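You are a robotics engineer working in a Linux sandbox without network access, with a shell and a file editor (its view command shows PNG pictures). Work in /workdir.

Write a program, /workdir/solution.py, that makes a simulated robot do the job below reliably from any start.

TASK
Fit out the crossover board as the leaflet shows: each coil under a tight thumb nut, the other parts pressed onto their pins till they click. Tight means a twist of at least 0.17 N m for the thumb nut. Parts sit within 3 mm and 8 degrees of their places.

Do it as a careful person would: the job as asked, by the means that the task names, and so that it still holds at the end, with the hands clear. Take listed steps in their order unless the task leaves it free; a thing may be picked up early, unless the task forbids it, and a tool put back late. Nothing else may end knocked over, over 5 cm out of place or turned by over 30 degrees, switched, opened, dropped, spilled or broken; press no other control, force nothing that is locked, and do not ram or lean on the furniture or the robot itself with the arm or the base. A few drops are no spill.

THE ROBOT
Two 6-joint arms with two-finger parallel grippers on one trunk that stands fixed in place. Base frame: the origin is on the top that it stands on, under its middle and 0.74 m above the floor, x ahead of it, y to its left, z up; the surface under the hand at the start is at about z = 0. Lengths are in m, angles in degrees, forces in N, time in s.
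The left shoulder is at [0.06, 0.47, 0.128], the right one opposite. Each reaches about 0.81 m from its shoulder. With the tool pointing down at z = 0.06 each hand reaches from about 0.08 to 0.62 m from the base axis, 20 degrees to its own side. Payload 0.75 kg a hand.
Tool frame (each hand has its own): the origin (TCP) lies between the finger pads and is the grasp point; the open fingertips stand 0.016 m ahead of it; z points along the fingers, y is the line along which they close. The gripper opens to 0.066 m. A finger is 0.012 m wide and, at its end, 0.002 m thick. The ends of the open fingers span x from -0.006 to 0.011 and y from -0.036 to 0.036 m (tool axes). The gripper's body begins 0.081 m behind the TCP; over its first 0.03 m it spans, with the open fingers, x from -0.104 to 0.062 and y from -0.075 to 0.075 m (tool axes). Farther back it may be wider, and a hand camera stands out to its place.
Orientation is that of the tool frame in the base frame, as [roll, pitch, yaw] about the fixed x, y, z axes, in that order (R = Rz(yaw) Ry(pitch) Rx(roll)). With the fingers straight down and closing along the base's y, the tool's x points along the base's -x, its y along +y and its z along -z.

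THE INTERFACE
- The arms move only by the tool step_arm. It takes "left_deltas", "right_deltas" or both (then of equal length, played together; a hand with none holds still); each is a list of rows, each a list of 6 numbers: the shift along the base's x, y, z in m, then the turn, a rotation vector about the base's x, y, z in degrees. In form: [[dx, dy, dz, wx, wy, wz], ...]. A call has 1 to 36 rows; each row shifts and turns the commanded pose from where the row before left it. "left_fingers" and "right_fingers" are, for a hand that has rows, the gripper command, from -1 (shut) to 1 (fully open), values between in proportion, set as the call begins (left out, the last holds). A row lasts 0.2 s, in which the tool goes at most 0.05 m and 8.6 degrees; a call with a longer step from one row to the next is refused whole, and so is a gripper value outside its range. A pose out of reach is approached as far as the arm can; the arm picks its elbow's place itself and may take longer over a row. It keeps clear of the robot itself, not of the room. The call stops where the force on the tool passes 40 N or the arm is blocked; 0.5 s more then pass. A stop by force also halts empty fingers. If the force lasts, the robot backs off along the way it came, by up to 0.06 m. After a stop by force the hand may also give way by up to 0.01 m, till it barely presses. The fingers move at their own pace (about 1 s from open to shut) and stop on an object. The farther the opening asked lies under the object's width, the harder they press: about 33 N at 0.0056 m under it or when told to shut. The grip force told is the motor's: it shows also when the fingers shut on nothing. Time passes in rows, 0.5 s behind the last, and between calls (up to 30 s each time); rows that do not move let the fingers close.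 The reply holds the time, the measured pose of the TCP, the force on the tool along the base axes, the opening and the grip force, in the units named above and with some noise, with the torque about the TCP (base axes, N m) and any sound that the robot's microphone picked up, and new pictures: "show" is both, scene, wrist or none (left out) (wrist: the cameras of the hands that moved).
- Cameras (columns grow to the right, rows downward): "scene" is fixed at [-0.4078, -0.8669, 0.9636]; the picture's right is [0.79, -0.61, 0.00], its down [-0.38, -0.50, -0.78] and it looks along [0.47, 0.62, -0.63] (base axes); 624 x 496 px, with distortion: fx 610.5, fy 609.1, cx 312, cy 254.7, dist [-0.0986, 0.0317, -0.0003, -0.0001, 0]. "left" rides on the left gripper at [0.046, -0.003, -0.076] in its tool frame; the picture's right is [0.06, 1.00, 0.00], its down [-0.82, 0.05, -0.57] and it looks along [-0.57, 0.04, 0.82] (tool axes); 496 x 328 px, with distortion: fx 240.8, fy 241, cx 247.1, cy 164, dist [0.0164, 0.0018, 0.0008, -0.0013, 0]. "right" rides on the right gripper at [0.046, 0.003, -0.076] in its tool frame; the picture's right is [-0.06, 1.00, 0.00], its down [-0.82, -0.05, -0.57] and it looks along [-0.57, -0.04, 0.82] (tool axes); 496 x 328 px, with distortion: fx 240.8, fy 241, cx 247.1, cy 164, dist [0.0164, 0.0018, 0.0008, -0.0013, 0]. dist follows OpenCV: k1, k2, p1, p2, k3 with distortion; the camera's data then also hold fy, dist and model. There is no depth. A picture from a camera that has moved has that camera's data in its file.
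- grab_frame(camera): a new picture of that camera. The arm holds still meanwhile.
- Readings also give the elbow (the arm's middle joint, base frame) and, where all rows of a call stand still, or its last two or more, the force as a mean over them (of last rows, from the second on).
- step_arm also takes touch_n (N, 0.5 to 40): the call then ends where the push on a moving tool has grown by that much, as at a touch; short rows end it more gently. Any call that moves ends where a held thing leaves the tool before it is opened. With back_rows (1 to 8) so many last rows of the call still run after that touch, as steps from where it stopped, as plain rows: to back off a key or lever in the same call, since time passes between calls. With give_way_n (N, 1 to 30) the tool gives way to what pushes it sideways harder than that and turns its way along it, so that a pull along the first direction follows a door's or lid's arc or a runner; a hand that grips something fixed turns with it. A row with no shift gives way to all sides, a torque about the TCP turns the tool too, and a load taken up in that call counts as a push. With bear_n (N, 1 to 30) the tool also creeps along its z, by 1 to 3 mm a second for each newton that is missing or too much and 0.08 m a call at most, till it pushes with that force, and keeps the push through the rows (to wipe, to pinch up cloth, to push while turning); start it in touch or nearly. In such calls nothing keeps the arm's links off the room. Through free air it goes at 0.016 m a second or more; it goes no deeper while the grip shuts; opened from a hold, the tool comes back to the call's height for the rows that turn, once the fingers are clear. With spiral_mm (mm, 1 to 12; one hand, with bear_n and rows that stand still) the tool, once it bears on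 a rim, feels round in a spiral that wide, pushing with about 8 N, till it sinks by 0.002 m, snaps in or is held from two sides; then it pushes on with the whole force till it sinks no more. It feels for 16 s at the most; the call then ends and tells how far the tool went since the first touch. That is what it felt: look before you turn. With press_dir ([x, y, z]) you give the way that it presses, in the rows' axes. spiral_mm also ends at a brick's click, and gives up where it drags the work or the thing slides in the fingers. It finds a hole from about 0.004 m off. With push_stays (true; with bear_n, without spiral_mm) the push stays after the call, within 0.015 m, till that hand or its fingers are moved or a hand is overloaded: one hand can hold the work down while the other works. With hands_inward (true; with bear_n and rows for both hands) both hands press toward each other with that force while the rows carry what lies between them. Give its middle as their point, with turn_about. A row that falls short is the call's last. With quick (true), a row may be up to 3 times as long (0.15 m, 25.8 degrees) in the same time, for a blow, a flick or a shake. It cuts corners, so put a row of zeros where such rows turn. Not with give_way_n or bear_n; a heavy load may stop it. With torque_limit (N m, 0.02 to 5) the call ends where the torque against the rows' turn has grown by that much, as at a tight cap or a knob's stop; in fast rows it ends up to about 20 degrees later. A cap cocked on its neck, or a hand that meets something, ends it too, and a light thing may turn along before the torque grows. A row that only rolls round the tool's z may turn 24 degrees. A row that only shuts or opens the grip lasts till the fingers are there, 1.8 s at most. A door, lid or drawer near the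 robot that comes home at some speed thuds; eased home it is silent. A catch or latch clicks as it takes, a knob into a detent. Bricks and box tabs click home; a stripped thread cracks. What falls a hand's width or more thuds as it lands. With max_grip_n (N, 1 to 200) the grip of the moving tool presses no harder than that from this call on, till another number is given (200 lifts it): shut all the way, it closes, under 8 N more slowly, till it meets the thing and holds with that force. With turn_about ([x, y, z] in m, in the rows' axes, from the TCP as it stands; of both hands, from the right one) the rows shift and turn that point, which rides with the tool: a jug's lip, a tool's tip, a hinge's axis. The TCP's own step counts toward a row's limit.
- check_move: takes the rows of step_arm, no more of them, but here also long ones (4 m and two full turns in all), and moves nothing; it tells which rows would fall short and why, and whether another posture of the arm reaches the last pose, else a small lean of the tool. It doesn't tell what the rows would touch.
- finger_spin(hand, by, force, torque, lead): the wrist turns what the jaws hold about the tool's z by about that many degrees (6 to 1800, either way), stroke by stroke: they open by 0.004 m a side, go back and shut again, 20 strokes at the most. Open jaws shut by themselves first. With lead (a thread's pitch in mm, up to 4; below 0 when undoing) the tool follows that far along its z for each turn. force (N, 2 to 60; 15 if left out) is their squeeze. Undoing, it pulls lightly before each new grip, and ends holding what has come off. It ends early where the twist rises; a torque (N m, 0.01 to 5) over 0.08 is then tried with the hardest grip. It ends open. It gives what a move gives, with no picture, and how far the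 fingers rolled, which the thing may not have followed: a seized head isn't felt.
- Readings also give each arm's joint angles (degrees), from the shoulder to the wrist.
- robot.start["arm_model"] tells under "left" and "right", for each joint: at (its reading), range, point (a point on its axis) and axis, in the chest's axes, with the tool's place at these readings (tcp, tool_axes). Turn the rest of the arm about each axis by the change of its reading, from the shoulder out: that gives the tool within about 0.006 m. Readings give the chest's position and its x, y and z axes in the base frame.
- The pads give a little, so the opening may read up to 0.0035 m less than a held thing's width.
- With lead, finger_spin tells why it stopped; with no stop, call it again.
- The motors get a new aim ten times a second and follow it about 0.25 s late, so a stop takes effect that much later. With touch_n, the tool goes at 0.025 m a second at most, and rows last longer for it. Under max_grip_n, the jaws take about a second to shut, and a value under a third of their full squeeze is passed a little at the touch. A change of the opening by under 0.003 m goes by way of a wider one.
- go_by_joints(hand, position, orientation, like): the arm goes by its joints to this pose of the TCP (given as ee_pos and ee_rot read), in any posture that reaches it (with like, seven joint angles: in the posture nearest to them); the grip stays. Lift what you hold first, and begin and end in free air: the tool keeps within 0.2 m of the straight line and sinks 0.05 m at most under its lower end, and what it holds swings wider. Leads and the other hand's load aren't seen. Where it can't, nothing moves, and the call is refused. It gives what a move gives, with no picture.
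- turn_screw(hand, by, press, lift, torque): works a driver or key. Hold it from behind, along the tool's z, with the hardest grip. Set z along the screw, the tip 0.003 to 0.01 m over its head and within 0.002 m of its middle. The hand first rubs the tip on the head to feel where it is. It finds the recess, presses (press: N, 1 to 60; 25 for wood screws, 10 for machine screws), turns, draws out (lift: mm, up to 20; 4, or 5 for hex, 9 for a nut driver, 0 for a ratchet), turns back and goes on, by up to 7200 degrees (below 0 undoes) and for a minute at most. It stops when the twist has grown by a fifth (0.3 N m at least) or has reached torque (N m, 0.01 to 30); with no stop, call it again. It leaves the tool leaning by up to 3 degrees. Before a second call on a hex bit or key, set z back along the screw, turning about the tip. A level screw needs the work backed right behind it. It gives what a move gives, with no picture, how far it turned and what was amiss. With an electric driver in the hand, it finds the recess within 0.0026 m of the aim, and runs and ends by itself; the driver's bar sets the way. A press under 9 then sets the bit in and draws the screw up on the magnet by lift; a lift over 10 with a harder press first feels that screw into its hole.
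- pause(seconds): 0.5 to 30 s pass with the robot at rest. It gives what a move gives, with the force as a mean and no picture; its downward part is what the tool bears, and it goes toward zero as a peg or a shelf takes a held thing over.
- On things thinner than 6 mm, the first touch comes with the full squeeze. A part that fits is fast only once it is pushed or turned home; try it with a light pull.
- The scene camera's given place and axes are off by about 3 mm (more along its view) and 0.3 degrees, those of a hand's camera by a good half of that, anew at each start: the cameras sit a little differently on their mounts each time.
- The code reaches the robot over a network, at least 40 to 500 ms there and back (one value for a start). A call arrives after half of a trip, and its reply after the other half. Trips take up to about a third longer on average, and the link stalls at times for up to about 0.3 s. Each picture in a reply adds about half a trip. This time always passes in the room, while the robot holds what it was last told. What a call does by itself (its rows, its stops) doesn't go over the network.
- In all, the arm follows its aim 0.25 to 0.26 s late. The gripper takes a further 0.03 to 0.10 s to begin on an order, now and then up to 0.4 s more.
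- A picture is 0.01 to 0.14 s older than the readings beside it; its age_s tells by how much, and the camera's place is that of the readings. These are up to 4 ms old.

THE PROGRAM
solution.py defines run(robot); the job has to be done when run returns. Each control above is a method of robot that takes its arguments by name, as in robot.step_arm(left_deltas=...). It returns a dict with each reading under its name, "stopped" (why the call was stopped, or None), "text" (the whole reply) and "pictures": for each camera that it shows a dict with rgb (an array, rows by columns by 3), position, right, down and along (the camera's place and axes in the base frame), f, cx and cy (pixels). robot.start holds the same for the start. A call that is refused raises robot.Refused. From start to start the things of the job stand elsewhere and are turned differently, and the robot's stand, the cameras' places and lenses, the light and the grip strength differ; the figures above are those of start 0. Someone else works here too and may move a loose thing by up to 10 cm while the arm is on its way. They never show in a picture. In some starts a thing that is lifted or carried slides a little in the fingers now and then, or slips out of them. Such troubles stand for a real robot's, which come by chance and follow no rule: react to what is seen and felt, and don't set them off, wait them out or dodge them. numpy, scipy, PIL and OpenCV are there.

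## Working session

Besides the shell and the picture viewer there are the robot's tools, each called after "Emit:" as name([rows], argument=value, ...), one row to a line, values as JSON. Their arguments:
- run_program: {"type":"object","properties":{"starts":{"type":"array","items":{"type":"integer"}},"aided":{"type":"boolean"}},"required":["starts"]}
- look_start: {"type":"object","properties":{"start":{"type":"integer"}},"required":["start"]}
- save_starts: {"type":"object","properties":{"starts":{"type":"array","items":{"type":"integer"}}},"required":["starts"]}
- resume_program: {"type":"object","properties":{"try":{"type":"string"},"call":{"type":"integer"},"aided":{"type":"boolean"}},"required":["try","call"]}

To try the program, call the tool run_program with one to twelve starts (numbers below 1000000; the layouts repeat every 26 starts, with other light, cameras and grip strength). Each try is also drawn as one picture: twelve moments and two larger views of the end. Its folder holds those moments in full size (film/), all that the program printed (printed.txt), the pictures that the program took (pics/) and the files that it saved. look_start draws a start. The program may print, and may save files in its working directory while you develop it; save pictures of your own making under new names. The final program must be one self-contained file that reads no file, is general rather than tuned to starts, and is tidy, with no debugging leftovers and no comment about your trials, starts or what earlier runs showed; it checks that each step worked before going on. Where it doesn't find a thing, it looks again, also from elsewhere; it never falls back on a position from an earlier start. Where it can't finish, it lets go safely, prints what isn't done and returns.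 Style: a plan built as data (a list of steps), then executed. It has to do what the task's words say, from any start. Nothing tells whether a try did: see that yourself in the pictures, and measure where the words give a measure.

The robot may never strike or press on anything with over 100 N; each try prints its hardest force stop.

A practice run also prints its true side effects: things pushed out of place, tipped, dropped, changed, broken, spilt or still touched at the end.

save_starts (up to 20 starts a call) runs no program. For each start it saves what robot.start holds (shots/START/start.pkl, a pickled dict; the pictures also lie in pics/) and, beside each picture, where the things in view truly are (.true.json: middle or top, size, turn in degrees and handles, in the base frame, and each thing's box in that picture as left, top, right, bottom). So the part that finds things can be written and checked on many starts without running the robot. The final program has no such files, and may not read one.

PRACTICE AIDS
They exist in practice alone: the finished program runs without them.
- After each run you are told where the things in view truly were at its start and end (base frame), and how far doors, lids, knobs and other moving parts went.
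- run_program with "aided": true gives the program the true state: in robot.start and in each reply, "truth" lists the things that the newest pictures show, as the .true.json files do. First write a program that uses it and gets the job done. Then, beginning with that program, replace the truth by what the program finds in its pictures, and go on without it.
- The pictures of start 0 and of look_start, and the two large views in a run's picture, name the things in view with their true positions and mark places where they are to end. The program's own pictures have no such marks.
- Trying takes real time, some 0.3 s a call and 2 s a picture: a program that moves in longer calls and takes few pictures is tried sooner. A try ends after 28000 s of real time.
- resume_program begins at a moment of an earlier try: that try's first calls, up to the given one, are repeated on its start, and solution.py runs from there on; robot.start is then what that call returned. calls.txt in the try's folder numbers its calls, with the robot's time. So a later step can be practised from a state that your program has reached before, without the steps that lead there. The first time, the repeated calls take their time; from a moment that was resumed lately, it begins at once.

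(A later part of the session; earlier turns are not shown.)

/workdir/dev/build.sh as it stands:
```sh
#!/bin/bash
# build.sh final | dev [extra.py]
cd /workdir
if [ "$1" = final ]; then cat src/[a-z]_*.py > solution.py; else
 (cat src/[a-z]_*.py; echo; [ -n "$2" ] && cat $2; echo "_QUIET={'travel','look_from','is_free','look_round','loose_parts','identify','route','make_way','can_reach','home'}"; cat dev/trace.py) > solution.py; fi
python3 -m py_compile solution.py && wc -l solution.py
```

```bash
cd /workdir; dev/build.sh final; rm -rf /tmp/src_run028; cp -r src /tmp/src_run028; cd dev; OMP_NUM_THREADS=1 timeout 500 python3 t_mock.py 3 2>&1 | tail -2; grep -n -i -E "truth|pickle|open\(|debug|trial|start [0-9]" ../solution.py
```

```text
1625 solution.py
press on the terminal strip at OUT True 344
withdraw the hands True 347
```

Emit:
run_program(starts=[76,77,78,79,80,81,82,83,84,85,86,87])

```text
start 76: the program ran to its end; ended at 1549 s after 645 calls; force stops 0; side effects: none; picture: runs/028_start76/film.png
truly, at the start (base frame, m): large coil middle [0.243, 0.378, 0.014], turned 137.0 degrees; medium coil middle [0.358, 0.313, 0.011], turned 100.0 degrees; small coil middle [0.16, 0.004, 0.008], turned -79.0 degrees; thumb nut middle [0.472, 0.412, 0.007], turned 102.0 degrees; thumb nut middle [0.455, 0.228, 0.007], turned -173.0 degrees; thumb nut middle [0.242, 0.495, 0.007], turned 138.0 degrees; blue capacitor middle [0.088, -0.213, 0.024], turned 74.0 degrees; black capacitor middle [0.094, -0.085, 0.018], turned 156.0 degrees; yellow capacitor middle [0.173, -0.122, 0.014], turned 157.0 degrees; red capacitor middle [0.291, -0.35, 0.012], turned 47.0 degrees; tweeter fuse middle [0.27, -0.21, 0.012], turned 119.0 degrees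; cement resistor middle [0.235, -0.234, 0.017], turned -78.0 degrees; cement resistor middle [0.096, -0.328, 0.017], turned -175.0 degrees; terminal strip middle [0.355, -0.513, 0.01], turned -7.0 degrees; terminal strip middle [0.454, -0.057, 0.01], turned -79.0 degrees; leaflet middle [0.612, -0.104, 0.133], turned -93.0 degrees
truly, at the end (base frame, m): large coil middle [0.362, 0.108, 0.036], turned 110.0 degrees; medium coil middle [0.362, 0.031, 0.033], turned 70.0 degrees; small coil middle [0.362, -0.031, 0.03], turned -106.0 degrees; thumb nut middle [0.362, 0.108, 0.056], turned 52.0 degrees; thumb nut middle [0.362, 0.032, 0.05], turned 105.0 degrees; thumb nut middle [0.362, -0.032, 0.044], turned 23.0 degrees; blue capacitor middle [0.3, 0.115, 0.046], turned 88.0 degrees; black capacitor middle [0.3, 0.062, 0.04], turned -90.0 degrees; yellow capacitor middle [0.3, 0.005, 0.036], turned 89.0 degrees; red capacitor middle [0.3, -0.052, 0.034], turned 89.0 degrees; tweeter fuse middle [0.3, -0.11, 0.034], turned 89.0 degrees; cement resistor middle [0.362, -0.08, 0.039], turned -90.0 degrees; cement resistor middle [0.362, -0.124, 0.039], turned -90.0 degrees; terminal strip middle [0.254, 0.075, 0.032], turned 90.0 degrees; terminal strip middle [0.254, -0.075, 0.032], turned -90.0 degrees; leaflet middle [0.612, -0.104, 0.133], turned -93.0 degrees
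The board is fitted out.

start 77: the program ran to its end; ended at 1689 s after 734 calls; force stops 0; side effects: none; picture: runs/028_start77/film.png
truly, at the start (base frame, m): large coil middle [0.285, 0.397, 0.014], turned 20.0 degrees; medium coil middle [0.097, 0.037, 0.011], turned 68.0 degrees; small coil middle [0.101, 0.236, 0.008], turned -153.0 degrees; thumb nut middle [0.42, 0.069, 0.007], turned 151.0 degrees; thumb nut middle [0.132, 0.134, 0.007], turned 141.0 degrees; thumb nut middle [0.465, 0.446, 0.007], turned -130.0 degrees; blue capacitor middle [0.309, -0.32, 0.024], turned -58.0 degrees; yellow capacitor middle [0.067, -0.251, 0.014], turned 131.0 degrees; red capacitor middle [0.195, -0.162, 0.012], turned 111.0 degrees; tweeter fuse middle [0.298, -0.182, 0.012], turned -3.0 degrees; cement resistor middle [0.143, -0.152, 0.017], turned -128.0 degrees; cement resistor middle [0.207, -0.123, 0.017], turned 8.0 degrees; terminal strip middle [0.426, -0.077, 0.01], turned 122.0 degrees; terminal strip middle [0.425, -0.242, 0.01], turned 32.0 degrees; leaflet middle [0.569, 0.055, 0.133], turned -89.0 degrees
truly, at the end (base frame, m): large coil middle [0.312, 0.158, 0.036], turned -54.0 degrees; medium coil middle [0.313, 0.081, 0.033], turned 35.0 degrees; small coil middle [0.313, 0.017, 0.03], turned -122.0 degrees; thumb nut middle [0.312, 0.018, 0.044], turned 50.0 degrees; thumb nut middle [0.312, 0.158, 0.056], turned 159.0 degrees; thumb nut middle [0.312, 0.082, 0.05], turned 165.0 degrees; blue capacitor middle [0.25, 0.165, 0.046], turned 91.0 degrees; black capacitor middle [0.25, 0.112, 0.04], turned -89.0 degrees; yellow capacitor middle [0.25, 0.055, 0.036], turned 90.0 degrees; red capacitor middle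 [0.25, -0.002, 0.034], turned 90.0 degrees; tweeter fuse middle [0.25, -0.06, 0.034], turned 90.0 degrees; cement resistor middle [0.312, -0.03, 0.039], turned -90.0 degrees; cement resistor middle [0.312, -0.074, 0.039], turned -91.0 degrees; terminal strip middle [0.204, -0.025, 0.032], turned 90.0 degrees; terminal strip middle [0.204, 0.125, 0.032], turned 90.0 degrees; leaflet middle [0.569, 0.055, 0.133], turned -89.0 degrees
To slide on the large coil at L1: the fingers did not get hold of it
To slide on the large coil at L1: stopped in row 8 (left hand): the held thing left the tool; the commanded pose is now the measured one
The board is fitted out.

start 78: the program ran to its end; ended at 1544 s after 653 calls; force stops 0; side effects: none; picture: runs/028_start78/film.png
truly, at the start (base frame, m): large coil middle [0.478, 0.372, 0.014], turned 171.0 degrees; medium coil middle [0.063, 0.268, 0.011], turned -10.0 degrees; thumb nut middle [0.322, 0.127, 0.007], turned -179.0 degrees; thumb nut middle [0.329, 0.231, 0.007], turned 107.0 degrees; thumb nut middle [0.136, 0.042, 0.007], turned 28.0 degrees; blue capacitor middle [0.089, -0.007, 0.024], turned -176.0 degrees; black capacitor middle [0.232, -0.358, 0.018], turned -144.0 degrees; yellow capacitor middle [0.145, -0.325, 0.014], turned -70.0 degrees; red capacitor middle [0.465, -0.268, 0.012], turned -37.0 degrees; tweeter fuse middle [0.397, -0.231, 0.012], turned -123.0 degrees; cement resistor middle [0.445, -0.361, 0.017], turned 56.0 degrees; cement resistor middle [0.192, -0.251, 0.017], turned -136.0 degrees; terminal strip middle [0.103, -0.072, 0.01], turned 128.0 degrees; terminal strip middle [0.303, -0.299, 0.01], turned -91.0 degrees; leaflet middle [0.542, -0.012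, 0.133], turned -90.0 degrees
truly, at the end (base frame, m): large coil middle [0.312, 0.058, 0.036], turned 139.0 degrees; medium coil middle [0.312, -0.018, 0.033], turned 19.0 degrees; small coil middle [0.313, -0.082, 0.03], turned -1.0 degrees; thumb nut middle [0.312, -0.082, 0.044], turned 162.0 degrees; thumb nut middle [0.312, -0.018, 0.05], turned 36.0 degrees; thumb nut middle [0.312, 0.058, 0.056], turned 37.0 degrees; blue capacitor middle [0.25, 0.065, 0.046], turned 88.0 degrees; black capacitor middle [0.25, 0.012, 0.04], turned -89.0 degrees; yellow capacitor middle [0.25, -0.045, 0.036], turned -90.0 degrees; red capacitor middle [0.25, -0.102, 0.034], turned -90.0 degrees; tweeter fuse middle [0.25, -0.16, 0.034], turned -90.0 degrees; cement resistor middle [0.312, -0.174, 0.039], turned 90.0 degrees; cement resistor middle [0.312, -0.13, 0.039], turned -91.0 degrees; terminal strip middle [0.204, -0.125, 0.032], turned -90.0 degrees; terminal strip middle [0.204, 0.025, 0.032], turned -90.0 degrees; cross screwdriver middle [0.36, 0.765, 0.015], turned 0.0 degrees
To press on the blue capacitor at C1: the fingers did not get hold of it
The board is fitted out.

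start 79: the program ran to its end; ended at 1703 s after 720 calls; force stops 0; side effects: none; picture: runs/028_start79/film.png
truly, at the start (base frame, m): large coil middle [0.453, 0.388, 0.014], turned -175.0 degrees; medium coil middle [0.343, 0.29, 0.011], turned -58.0 degrees; small coil middle [0.212, 0.214, 0.008], turned 153.0 degrees; thumb nut middle [0.387, 0.215, 0.007], turned -163.0 degrees; thumb nut middle [0.452, 0.02, 0.007], turned 47.0 degrees; thumb nut middle [0.474, 0.288, 0.007], turned 55.0 degrees; blue capacitor middle [0.306, -0.231, 0.024], turned -38.0 degrees; black capacitor middle [0.136, -0.145, 0.018], turned -92.0 degrees; yellow capacitor middle [0.382, -0.274, 0.014], turned -72.0 degrees; red capacitor middle [0.364, -0.321, 0.012], turned 165.0 degrees; tweeter fuse middle [0.462, -0.193, 0.012], turned -30.0 degrees; cement resistor middle [0.451, -0.246, 0.017], turned -18.0 degrees; cement resistor middle [0.319, -0.334, 0.017], turned 75.0 degrees; terminal strip middle [0.447, -0.085, 0.01], turned 96.0 degrees; terminal strip middle [0.385, -0.4, 0.01], turned 134.0 degrees; leaflet middle [0.59, -0.075, 0.133], turned -91.0 degrees
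truly, at the end (base frame, m): large coil middle [0.362, 0.108, 0.036], turned 154.0 degrees; medium coil middle [0.362, 0.033, 0.033], turned -88.0 degrees; small coil middle [0.362, -0.032, 0.03], turned 132.0 degrees; thumb nut middle [0.362, 0.032, 0.05], turned 148.0 degrees; thumb nut middle [0.362, -0.032, 0.044], turned -131.0 degrees; thumb nut middle [0.362, 0.108, 0.056], turned -4.0 degrees; blue capacitor middle [0.3, 0.115, 0.046], turned -90.0 degrees; black capacitor middle [0.3, 0.062, 0.04], turned -89.0 degrees; yellow capacitor middle [0.3, 0.005, 0.036], turned -90.0 degrees; red capacitor middle [0.3, -0.052, 0.034], turned -90.0 degrees; tweeter fuse middle [0.3, -0.11, 0.034], turned -90.0 degrees; cement resistor middle [0.362, -0.08, 0.039], turned -90.0 degrees; cement resistor middle [0.362, -0.124, 0.039], turned 90.0 degrees; terminal strip middle [0.254, -0.075, 0.032], turned 90.0 degrees; terminal strip middle [0.254, 0.075, 0.032], turned -90.0 degrees
The board is fitted out.

start 80: the program ran to its end; ended at 1674 s after 698 calls; force stops 0; side effects: none; picture: runs/028_start80/film.png
truly, at the start (base frame, m): large coil middle [0.464, 0.031, 0.014], turned 85.0 degrees; medium coil middle [0.429, 0.286, 0.011], turned -11.0 degrees; small coil middle [0.225, 0.309, 0.008], turned 136.0 degrees; thumb nut middle [0.444, 0.446, 0.007], turned 132.0 degrees; thumb nut middle [0.361, 0.23, 0.007], turned -90.0 degrees; thumb nut middle [0.453, 0.126, 0.007], turned 62.0 degrees; blue capacitor middle [0.505, -0.381, 0.024], turned -35.0 degrees; black capacitor middle [0.42, -0.25, 0.018], turned 55.0 degrees; yellow capacitor middle [0.347, -0.28, 0.014], turned -61.0 degrees; red capacitor middle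 [0.366, -0.209, 0.012], turned -164.0 degrees; tweeter fuse middle [0.54, -0.267, 0.012], turned 1.0 degrees; cement resistor middle [0.493, -0.102, 0.017], turned -149.0 degrees; cement resistor middle [0.498, -0.143, 0.017], turned -168.0 degrees; terminal strip middle [0.305, -0.403, 0.01], turned 2.0 degrees; terminal strip middle [0.206, -0.493, 0.01], turned -32.0 degrees; leaflet middle [0.627, 0.02, 0.133], turned -89.0 degrees
truly, at the end (base frame, m): large coil middle [0.363, 0.107, 0.036], turned 115.0 degrees; medium coil middle [0.362, 0.033, 0.033], turned -41.0 degrees; small coil middle [0.362, -0.031, 0.03], turned 107.0 degrees; thumb nut middle [0.362, -0.032, 0.044], turned 28.0 degrees; thumb nut middle [0.362, 0.032, 0.05], turned -20.0 degrees; thumb nut middle [0.362, 0.108, 0.056], turned 9.0 degrees; blue capacitor middle [0.3, 0.115, 0.046], turned -89.0 degrees; black capacitor middle [0.3, 0.062, 0.04], turned 90.0 degrees; yellow capacitor middle [0.3, 0.005, 0.036], turned -90.0 degrees; red capacitor middle [0.3, -0.052, 0.034], turned -90.0 degrees; tweeter fuse middle [0.3, -0.11, 0.034], turned 90.0 degrees; cement resistor middle [0.362, -0.08, 0.039], turned -90.0 degrees; cement resistor middle [0.362, -0.124, 0.039], turned 91.0 degrees; terminal strip middle [0.254, 0.075, 0.032], turned 90.0 degrees; terminal strip middle [0.254, -0.075, 0.032], turned 90.0 degrees; screw block middle [0.24, 0.815, 0.009], turned -90.0 degrees
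The board is fitted out.

start 81: the program ran to its end; ended at 1511 s after 644 calls; force stops 0; side effects: none; picture: runs/028_start81/film.png
truly, at the start (base frame, m): large coil middle [0.148, 0.021, 0.014], turned 166.0 degrees; medium coil middle [0.402, 0.391, 0.011], turned -10.0 degrees; small coil middle [0.368, 0.28, 0.008], turned 170.0 degrees; thumb nut middle [0.437, 0.173, 0.007], turned 4.0 degrees; thumb nut middle [0.322, 0.477, 0.007], turned 70.0 degrees; thumb nut middle [0.165, 0.253, 0.007], turned -73.0 degrees; blue capacitor middle [0.403, -0.326, 0.024], turned 28.0 degrees; black capacitor middle [0.482, -0.125, 0.018], turned -162.0 degrees; yellow capacitor middle [0.059, -0.115, 0.014], turned -141.0 degrees; red capacitor middle [0.311, -0.273, 0.012], turned 27.0 degrees; tweeter fuse middle [0.449, 0.064, 0.012], turned 110.0 degrees; cement resistor middle [0.482, -0.323, 0.017], turned -81.0 degrees; cement resistor middle [0.407, -0.196, 0.017], turned -176.0 degrees; terminal strip middle [0.47, -0.06, 0.01], turned 9.0 degrees; terminal strip middle [0.366, -0.436, 0.01], turned -82.0 degrees; leaflet middle [0.625, -0.016, 0.133], turned -92.0 degrees
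truly, at the end (base frame, m): large coil middle [0.362, 0.108, 0.036], turned -163.0 degrees; medium coil middle [0.362, 0.032, 0.033], turned -39.0 degrees; small coil middle [0.362, -0.032, 0.03], turned 144.0 degrees; thumb nut middle [0.362, -0.032, 0.044], turned -127.0 degrees; thumb nut middle [0.362, 0.108, 0.056], turned 11.0 degrees; thumb nut middle [0.362, 0.032, 0.05], turned -118.0 degrees; blue capacitor middle [0.3, 0.115, 0.046], turned 89.0 degrees; black capacitor middle [0.3, 0.062, 0.04], turned -90.0 degrees; yellow capacitor middle [0.3, 0.005, 0.036], turned -90.0 degrees; red capacitor middle [0.3, -0.052, 0.034], turned 90.0 degrees; tweeter fuse middle [0.3, -0.11, 0.034], turned 90.0 degrees; cement resistor middle [0.362, -0.124, 0.039], turned -90.0 degrees; cement resistor middle [0.362, -0.08, 0.039], turned -90.0 degrees; terminal strip middle [0.254, -0.075, 0.032], turned 89.0 degrees; terminal strip middle [0.254, 0.075, 0.032], turned 90.0 degrees; screw block middle [0.24, 0.815, 0.009], turned -90.0 degrees
The board is fitted out.

start 82: the program ran to its end; ended at 1562 s after 621 calls; force stops 0; side effects: none; picture: runs/028_start82/film.png
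truly, at the start (base frame, m): large coil middle [0.338, 0.281, 0.014], turned 144.0 degrees; medium coil middle [0.125, 0.148, 0.011], turned 143.0 degrees; small coil middle [0.123, 0.022, 0.008], turned 174.0 degrees; thumb nut middle [0.437, 0.182, 0.007], turned 84.0 degrees; thumb nut middle [0.407, 0.064, 0.007], turned 171.0 degrees; blue capacitor middle [0.11, -0.337, 0.024], turned -160.0 degrees; black capacitor middle [0.084, -0.112, 0.018], turned 91.0 degrees; yellow capacitor middle [0.444, -0.056, 0.014], turned 144.0 degrees; red capacitor middle [0.337, -0.448, 0.012], turned -10.0 degrees; tweeter fuse middle [0.128, -0.046, 0.012], turned 47.0 degrees; cement resistor middle [0.544, -0.375, 0.017], turned -63.0 degrees; terminal strip middle [0.072, -0.227, 0.01], turned -9.0 degrees; terminal strip middle [0.3, -0.246, 0.01], turned 29.0 degrees; leaflet middle [0.579, -0.035, 0.133], turned -90.0 degrees
truly, at the end (base frame, m): large coil middle [0.313, 0.107, 0.036], turned 113.0 degrees; medium coil middle [0.313, 0.032, 0.033], turned 175.0 degrees; small coil middle [0.313, -0.032, 0.03], turned 144.0 degrees; thumb nut middle [0.312, 0.108, 0.056], turned 37.0 degrees; thumb nut middle [0.312, 0.032, 0.05], turned -30.0 degrees; thumb nut middle [0.312, -0.032, 0.044], turned 61.0 degrees; blue capacitor middle [0.25, 0.115, 0.046], turned -90.0 degrees; black capacitor middle [0.25, 0.062, 0.04], turned 89.0 degrees; yellow capacitor middle [0.25, 0.005, 0.036], turned -91.0 degrees; red capacitor middle [0.25, -0.052, 0.034], turned 90.0 degrees; tweeter fuse middle [0.25, -0.11, 0.034], turned 90.0 degrees; cement resistor middle [0.312, -0.124, 0.039], turned -90.0 degrees; cement resistor middle [0.312, -0.08, 0.039], turned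 90.0 degrees; terminal strip middle [0.204, -0.075, 0.032], turned -90.0 degrees; terminal strip middle [0.204, 0.075, 0.032], turned 90.0 degrees; cross screwdriver middle [0.36, 0.815, 0.015], turned 0.0 degrees
The board is fitted out.

start 83: the program ran to its end; ended at 1460 s after 642 calls; force stops 0; side effects: none; picture: runs/028_start83/film.png
truly, at the start (base frame, m): large coil middle [0.168, 0.107, 0.014], turned -6.0 degrees; medium coil middle [0.469, 0.35, 0.011], turned 17.0 degrees; small coil middle [0.536, 0.321, 0.008], turned 151.0 degrees; thumb nut middle [0.464, 0.121, 0.007], turned -86.0 degrees; thumb nut middle [0.441, 0.214, 0.007], turned -157.0 degrees; thumb nut middle [0.412, 0.448, 0.007], turned 96.0 degrees; blue capacitor middle [0.111, -0.093, 0.024], turned 18.0 degrees; black capacitor middle [0.157, -0.057, 0.018], turned 72.0 degrees; yellow capacitor middle [0.426, -0.284, 0.014], turned 15.0 degrees; red capacitor middle [0.254, -0.382, 0.012], turned 154.0 degrees; tweeter fuse middle [0.31, -0.476, 0.012], turned -160.0 degrees; cement resistor middle [0.143, -0.349, 0.017], turned -151.0 degrees; cement resistor middle [0.291, -0.234, 0.017], turned -99.0 degrees; terminal strip middle [0.174, -0.108, 0.01], turned -81.0 degrees; terminal strip middle [0.461, -0.17, 0.01], turned 170.0 degrees; cross screwdriver middle [0.41, 0.815, 0.015], turned 0.0 degrees
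truly, at the end (base frame, m): large coil middle [0.361, 0.108, 0.036], turned 24.0 degrees; medium coil middle [0.362, 0.032, 0.033], turned -16.0 degrees; small coil middle [0.361, -0.032, 0.03], turned 118.0 degrees; thumb nut middle [0.362, 0.108, 0.056], turned -140.0 degrees; thumb nut middle [0.362, -0.032, 0.044], turned 150.0 degrees; thumb nut middle [0.362, 0.032, 0.05], turned -1.0 degrees; blue capacitor middle [0.3, 0.115, 0.046], turned 89.0 degrees; black capacitor middle [0.3, 0.062, 0.04], turned 89.0 degrees; yellow capacitor middle [0.3, 0.005, 0.036], turned 89.0 degrees; red capacitor middle [0.3, -0.052, 0.034], turned -90.0 degrees; tweeter fuse middle [0.3, -0.11, 0.034], turned -90.0 degrees; cement resistor middle [0.362, -0.124, 0.039], turned -90.0 degrees; cement resistor middle [0.362, -0.08, 0.039], turned -90.0 degrees; terminal strip middle [0.254, 0.075, 0.032], turned -90.0 degrees; terminal strip middle [0.254, -0.075, 0.032], turned -90.0 degrees
To slide on the thumb nut at L2: it was not where it had been
The board is fitted out.

start 84: the program ran to its end; ended at 1362 s after 588 calls; force stops 0; side effects: none; picture: runs/028_start84/film.png
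truly, at the start (base frame, m): large coil middle [0.258, 0.317, 0.014], turned -115.0 degrees; medium coil middle [0.193, 0.397, 0.011], turned 134.0 degrees; small coil middle [0.413, 0.257, 0.008], turned 11.0 degrees; thumb nut middle [0.046, 0.186, 0.007], turned 119.0 degrees; thumb nut middle [0.423, 0.38, 0.007], turned -100.0 degrees; thumb nut middle [0.294, 0.393, 0.007], turned -138.0 degrees; blue capacitor middle [0.246, -0.249, 0.024], turned 25.0 degrees; black capacitor middle [0.397, -0.147, 0.018], turned 14.0 degrees; yellow capacitor middle [0.495, -0.295, 0.014], turned 105.0 degrees; red capacitor middle [0.385, -0.202, 0.012], turned -91.0 degrees; tweeter fuse middle [0.443, -0.07, 0.012], turned 111.0 degrees; cement resistor middle [0.449, -0.126, 0.017], turned -98.0 degrees; cement resistor middle [0.49, -0.176, 0.017], turned -137.0 degrees; terminal strip middle [0.441, -0.389, 0.01], turned -47.0 degrees; terminal strip middle [0.128, 0.0, 0.01], turned 73.0 degrees; leaflet middle [0.613, 0.093, 0.133], turned -95.0 degrees
truly, at the end (base frame, m): large coil middle [0.362, 0.158, 0.036], turned -142.0 degrees; medium coil middle [0.363, 0.081, 0.033], turned 103.0 degrees; small coil middle [0.362, 0.017, 0.03], turned -21.0 degrees; thumb nut middle [0.362, 0.018, 0.044], turned 86.0 degrees; thumb nut middle [0.362, 0.082, 0.05], turned -171.0 degrees; thumb nut middle [0.362, 0.158, 0.056], turned 170.0 degrees; blue capacitor middle [0.3, 0.165, 0.046], turned 90.0 degrees; black capacitor middle [0.3, 0.112, 0.04], turned 91.0 degrees; yellow capacitor middle [0.3, 0.055, 0.036], turned -90.0 degrees; red capacitor middle [0.3, -0.002, 0.034], turned -90.0 degrees; tweeter fuse middle [0.3, -0.06, 0.034], turned 90.0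 degrees; cement resistor middle [0.362, -0.03, 0.039], turned -90.0 degrees; cement resistor middle [0.362, -0.074, 0.039], turned -90.0 degrees; terminal strip middle [0.254, -0.025, 0.032], turned 90.0 degrees; terminal strip middle [0.254, 0.125, 0.032], turned 90.0 degrees
The board is fitted out.

start 85: the program ran to its end; ended at 1693 s after 622 calls; force stops 0; side effects: none; picture: runs/028_start85/film.png
truly, at the start (base frame, m): medium coil middle [0.135, 0.301, 0.011], turned -145.0 degrees; small coil middle [0.28, 0.358, 0.008], turned -59.0 degrees; thumb nut middle [0.333, 0.213, 0.007], turned 178.0 degrees; thumb nut middle [0.478, 0.241, 0.007], turned -133.0 degrees; thumb nut middle [0.198, 0.454, 0.007], turned -94.0 degrees; blue capacitor middle [0.477, -0.134, 0.024], turned -144.0 degrees; black capacitor middle [0.184, -0.204, 0.018], turned 111.0 degrees; yellow capacitor middle [0.322, -0.249, 0.014], turned 65.0 degrees; red capacitor middle [0.47, 0.025, 0.012], turned 115.0 degrees; tweeter fuse middle [0.333, -0.301, 0.012], turned 27.0 degrees; cement resistor middle [0.235, -0.186, 0.017], turned 154.0 degrees; cement resistor middle [0.484, -0.299, 0.017], turned 123.0 degrees; terminal strip middle [0.072, -0.206, 0.01], turned -37.0 degrees; leaflet middle [0.62, -0.077, 0.133], turned -87.0 degrees
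truly, at the end (base frame, m): large coil middle [0.363, 0.107, 0.036], turned 85.0 degrees; medium coil middle [0.362, 0.032, 0.033], turned -114.0 degrees; small coil middle [0.363, -0.033, 0.03], turned -89.0 degrees; thumb nut middle [0.362, 0.032, 0.05], turned 128.0 degrees; thumb nut middle [0.362, 0.108, 0.056], turned 169.0 degrees; thumb nut middle [0.362, -0.032, 0.044], turned -142.0 degrees; blue capacitor middle [0.3, 0.115, 0.046], turned -91.0 degrees; black capacitor middle [0.3, 0.062, 0.04], turned 90.0 degrees; yellow capacitor middle [0.3, 0.005, 0.036], turned 90.0 degrees; red capacitor middle [0.3, -0.052, 0.034], turned 90.0 degrees; tweeter fuse middle [0.3, -0.11, 0.034], turned 90.0 degrees; cement resistor middle [0.362, -0.124, 0.039], turned 90.0 degrees; cement resistor middle [0.362, -0.08, 0.039], turned -90.0 degrees; terminal strip middle [0.254, 0.075, 0.032], turned -90.0 degrees; terminal strip middle [0.254, -0.075, 0.032], turned -90.0 degrees; screw block middle [0.24, 0.815, 0.009], turned -90.0 degrees
The board is fitted out.

start 86: the program ran to its end; ended at 1693 s after 641 calls; force stops 0; side effects: none; picture: runs/028_start86/film.png
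truly, at the start (base frame, m): large coil middle [0.241, 0.255, 0.014], turned -107.0 degrees; medium coil middle [0.468, 0.433, 0.011], turned -123.0 degrees; small coil middle [0.539, 0.359, 0.008], turned 143.0 degrees; thumb nut middle [0.241, 0.391, 0.007], turned -67.0 degrees; thumb nut middle [0.468, 0.184, 0.007], turned -45.0 degrees; thumb nut middle [0.229, 0.338, 0.007], turned -85.0 degrees; blue capacitor middle [0.151, -0.009, 0.024], turned 161.0 degrees; black capacitor middle [0.087, -0.124, 0.018], turned 5.0 degrees; yellow capacitor middle [0.156, -0.293, 0.014], turned 68.0 degrees; red capacitor middle [0.297, -0.185, 0.012], turned 124.0 degrees; tweeter fuse middle [0.487, -0.404, 0.012], turned 173.0 degrees; cement resistor middle [0.358, -0.286, 0.017], turned 80.0 degrees; cement resistor middle [0.461, -0.082, 0.017], turned -172.0 degrees; terminal strip middle [0.255, -0.398, 0.01], turned -97.0 degrees; terminal strip middle [0.469, -0.147, 0.01], turned 171.0 degrees; leaflet middle [0.629, 0.083, 0.133], turned -90.0 degrees
truly, at the end (base frame, m): large coil middle [0.363, 0.158, 0.036], turned -94.0 degrees; medium coil middle [0.363, 0.081, 0.033], turned -154.0 degrees; small coil middle [0.362, 0.017, 0.03], turned 56.0 degrees; thumb nut middle [0.362, 0.158, 0.056], turned -108.0 degrees; thumb nut middle [0.362, 0.018, 0.044], turned -119.0 degrees; thumb nut middle [0.362, 0.082, 0.05], turned -137.0 degrees; blue capacitor middle [0.3, 0.165, 0.046], turned -90.0 degrees; black capacitor middle [0.3, 0.112, 0.04], turned -90.0 degrees; yellow capacitor middle [0.3, 0.055, 0.036], turned -90.0 degrees; red capacitor middle [0.3, -0.002, 0.034], turned 90.0 degrees; tweeter fuse middle [0.3, -0.06, 0.034], turned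 -90.0 degrees; cement resistor middle [0.362, -0.03, 0.039], turned 90.0 degrees; cement resistor middle [0.362, -0.074, 0.039], turned -90.0 degrees; terminal strip middle [0.254, -0.025, 0.032], turned -90.0 degrees; terminal strip middle [0.254, 0.125, 0.032], turned -90.0 degrees
To slide on the large coil at L1: it was not where it had been
The board is fitted out.

start 87: the program ran to its end; ended at 1826 s after 689 calls; force stops 0; side effects: none; picture: runs/028_start87/film.png
truly, at the start (base frame, m): large coil middle [0.131, 0.177, 0.014], turned -43.0 degrees; medium coil middle [0.141, 0.074, 0.011], turned -84.0 degrees; small coil middle [0.262, 0.352, 0.008], turned -29.0 degrees; thumb nut middle [0.403, 0.417, 0.007], turned 123.0 degrees; thumb nut middle [0.275, 0.262, 0.007], turned 142.0 degrees; thumb nut middle [0.364, 0.496, 0.007], turned 76.0 degrees; blue capacitor middle [0.51, -0.272, 0.024], turned 162.0 degrees; black capacitor middle [0.277, -0.402, 0.018], turned 109.0 degrees; yellow capacitor middle [0.292, -0.324, 0.014], turned 121.0 degrees; red capacitor middle [0.415, -0.385, 0.012], turned 123.0 degrees; tweeter fuse middle [0.337, -0.237, 0.012], turned 30.0 degrees; cement resistor middle [0.162, -0.067, 0.017], turned -169.0 degrees; cement resistor middle [0.321, -0.429, 0.017], turned 5.0 degrees; terminal strip middle [0.121, -0.258, 0.01], turned 30.0 degrees; terminal strip middle [0.246, -0.231, 0.01], turned 128.0 degrees; leaflet middle [0.622, 0.038, 0.133], turned -88.0 degrees
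truly, at the end (base frame, m): large coil middle [0.362, 0.107, 0.036], turned 8.0 degrees; medium coil middle [0.362, 0.031, 0.033], turned -54.0 degrees; small coil middle [0.363, -0.032, 0.03], turned -64.0 degrees; thumb nut middle [0.362, 0.108, 0.056], turned 72.0 degrees; thumb nut middle [0.362, -0.032, 0.044], turned 75.0 degrees; thumb nut middle [0.362, 0.032, 0.05], turned 14.0 degrees; blue capacitor middle [0.3, 0.115, 0.046], turned -91.0 degrees; black capacitor middle [0.3, 0.062, 0.04], turned -91.0 degrees; yellow capacitor middle [0.3, 0.005, 0.036], turned 90.0 degrees; red capacitor middle [0.3, -0.052, 0.034], turned -90.0 degrees; tweeter fuse middle [0.3, -0.11, 0.034], turned 90.0 degrees; cement resistor middle [0.362, -0.124, 0.039], turned -90.0 degrees; cement resistor middle [0.362, -0.08, 0.039], turned 90.0 degrees; terminal strip middle [0.254, 0.075, 0.032], turned -90.0 degrees; terminal strip middle [0.254, -0.075, 0.032], turned 90.0 degrees; case screw middle [0.256, 0.803, 0.018], turned -90.0 degrees
To slide on the large coil at L1: it was not where it had been
The board is fitted out.
```

```bash
cd /workdir; ls -la solution.py; wc -l solution.py; python -c "import ast;ast.parse(open('solution.py').read());print('ok')"; grep -nE "open\(|pickle|truth|imwrite|start0|trial" solution.py | head; sed -n 1,80p solution.py; ls
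```

```text
-rw-r--r-- 1 agent agent 82132 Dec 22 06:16 solution.py
1625 solution.py
ok
"""Fits out the crossover board: coils, thumb nuts, then the plug-in parts, in the leaflet's order.

Each arm first calibrates itself on the board's white print. Parts are found by fitting their
shapes to the edges in the hand cameras' pictures, and are seated by feel. One that falls is looked
for, stood up again and brought back.

Poses are 4 x 4 matrices in the base frame, lengths are in m and angles in radians.
"""
from contextlib import suppress
from copy import copy
from dataclasses import dataclass
from functools import cache, cached_property, partial
from itertools import islice, product

import cv2
import numpy as np
from scipy.optimize import least_squares
from scipy.spatial.transform import Rotation

MM = 0.001
DEG = np.pi / 180
UP = np.array([0.0, 0.0, 1.0])
inv = np.linalg.inv
norm = np.linalg.norm


# ---------------------------------------------------------------- geometry

def pose(position=(0, 0, 0), turn=(0, 0, 0)):
    """The pose with this position and rotation vector."""
    matrix = np.eye(4)
    matrix[:3, :3] = cv2.Rodrigues(np.asarray(turn, float))[0]
    matrix[:3, 3] = position
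    return matrix


def standing(x, y, z, yaw):
    return pose((x, y, z), (0, 0, yaw))


def moved(frame, shift=(0, 0, 0), turn=(0, 0, 0)):
    """The frame shifted, and turned about its own origin, in the outer axes."""
    result = pose(turn=turn) @ frame
    result[:3, 3] = frame[:3, 3] + shift
    return result


def raised(frame, height):
    return moved(frame, height * UP)


def difference(goal, frame):
    """The shift and the turn that take the frame to the goal, as six numbers."""
    turn = Rotation.from_matrix(goal[:3, :3] @ frame[:3, :3].T).as_rotvec()
    return np.r_[goal[:3, 3] - frame[:3, 3], turn]


def transform(frame, points):
    return np.asarray(points) @ frame[:3, :3].T + frame[:3, 3]


def yaw_of(frame):
    return np.arctan2(frame[1, 0], frame[0, 0])


def wrapped(angle, period=2 * np.pi):
    return (angle + period / 2) % period - period / 2


def unit(vectors):
    return vectors / np.maximum(norm(vectors, axis=-1, keepdims=True), 1e-12)


def pointing_down(position, heading, lean=0.0):
    """A tool pose with the fingers down and the camera looking toward the heading.

    A positive lean swings the fingertips toward the heading.
    """
    return pose(position, (0, 0, heading)) @ pose(turn=(0, np.pi - lean, 0))

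__pycache__
dev
pics
runs
shots
solution.py
src
start0
v
```

```bash
cd /workdir; ls runs | tail -15; for d in $(ls -d runs/028* 2>/dev/null); do echo "== $d"; find $d -name printed.txt | sort | while read f; do echo "-- $f"; cat $f | cut -c1-200 | head -12; done; done; cmp solution.py $(find runs/028* -name 'solution.py' | head -1) && echo same
```

```text
027_start73
027_start74
027_start75
028_start76
028_start77
028_start78
028_start79
028_start80
028_start81
028_start82
028_start83
028_start84
028_start85
028_start86
028_start87
== runs/028_start76
-- runs/028_start76/printed.txt
The board is fitted out.
== runs/028_start77
-- runs/028_start77/printed.txt
To slide on the large coil at L1: the fingers did not get hold of it
To slide on the large coil at L1: stopped in row 8 (left hand): the held thing left the tool; the commanded pose is now the measured one
The board is fitted out.
== runs/028_start78
-- runs/028_start78/printed.txt
To press on the blue capacitor at C1: the fingers did not get hold of it
The board is fitted out.
== runs/028_start79
-- runs/028_start79/printed.txt
The board is fitted out.
== runs/028_start80
-- runs/028_start80/printed.txt
The board is fitted out.
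== runs/028_start81
-- runs/028_start81/printed.txt
The board is fitted out.
== runs/028_start82
-- runs/028_start82/printed.txt
The board is fitted out.
== runs/028_start83
-- runs/028_start83/printed.txt
To slide on the thumb nut at L2: it was not where it had been
The board is fitted out.
== runs/028_start84
-- runs/028_start84/printed.txt
The board is fitted out.
== runs/028_start85
-- runs/028_start85/printed.txt
The board is fitted out.
== runs/028_start86
-- runs/028_start86/printed.txt
To slide on the large coil at L1: it was not where it had been
The board is fitted out.
== runs/028_start87
-- runs/028_start87/printed.txt
To slide on the large coil at L1: it was not where it had been
The board is fitted out.
same
```

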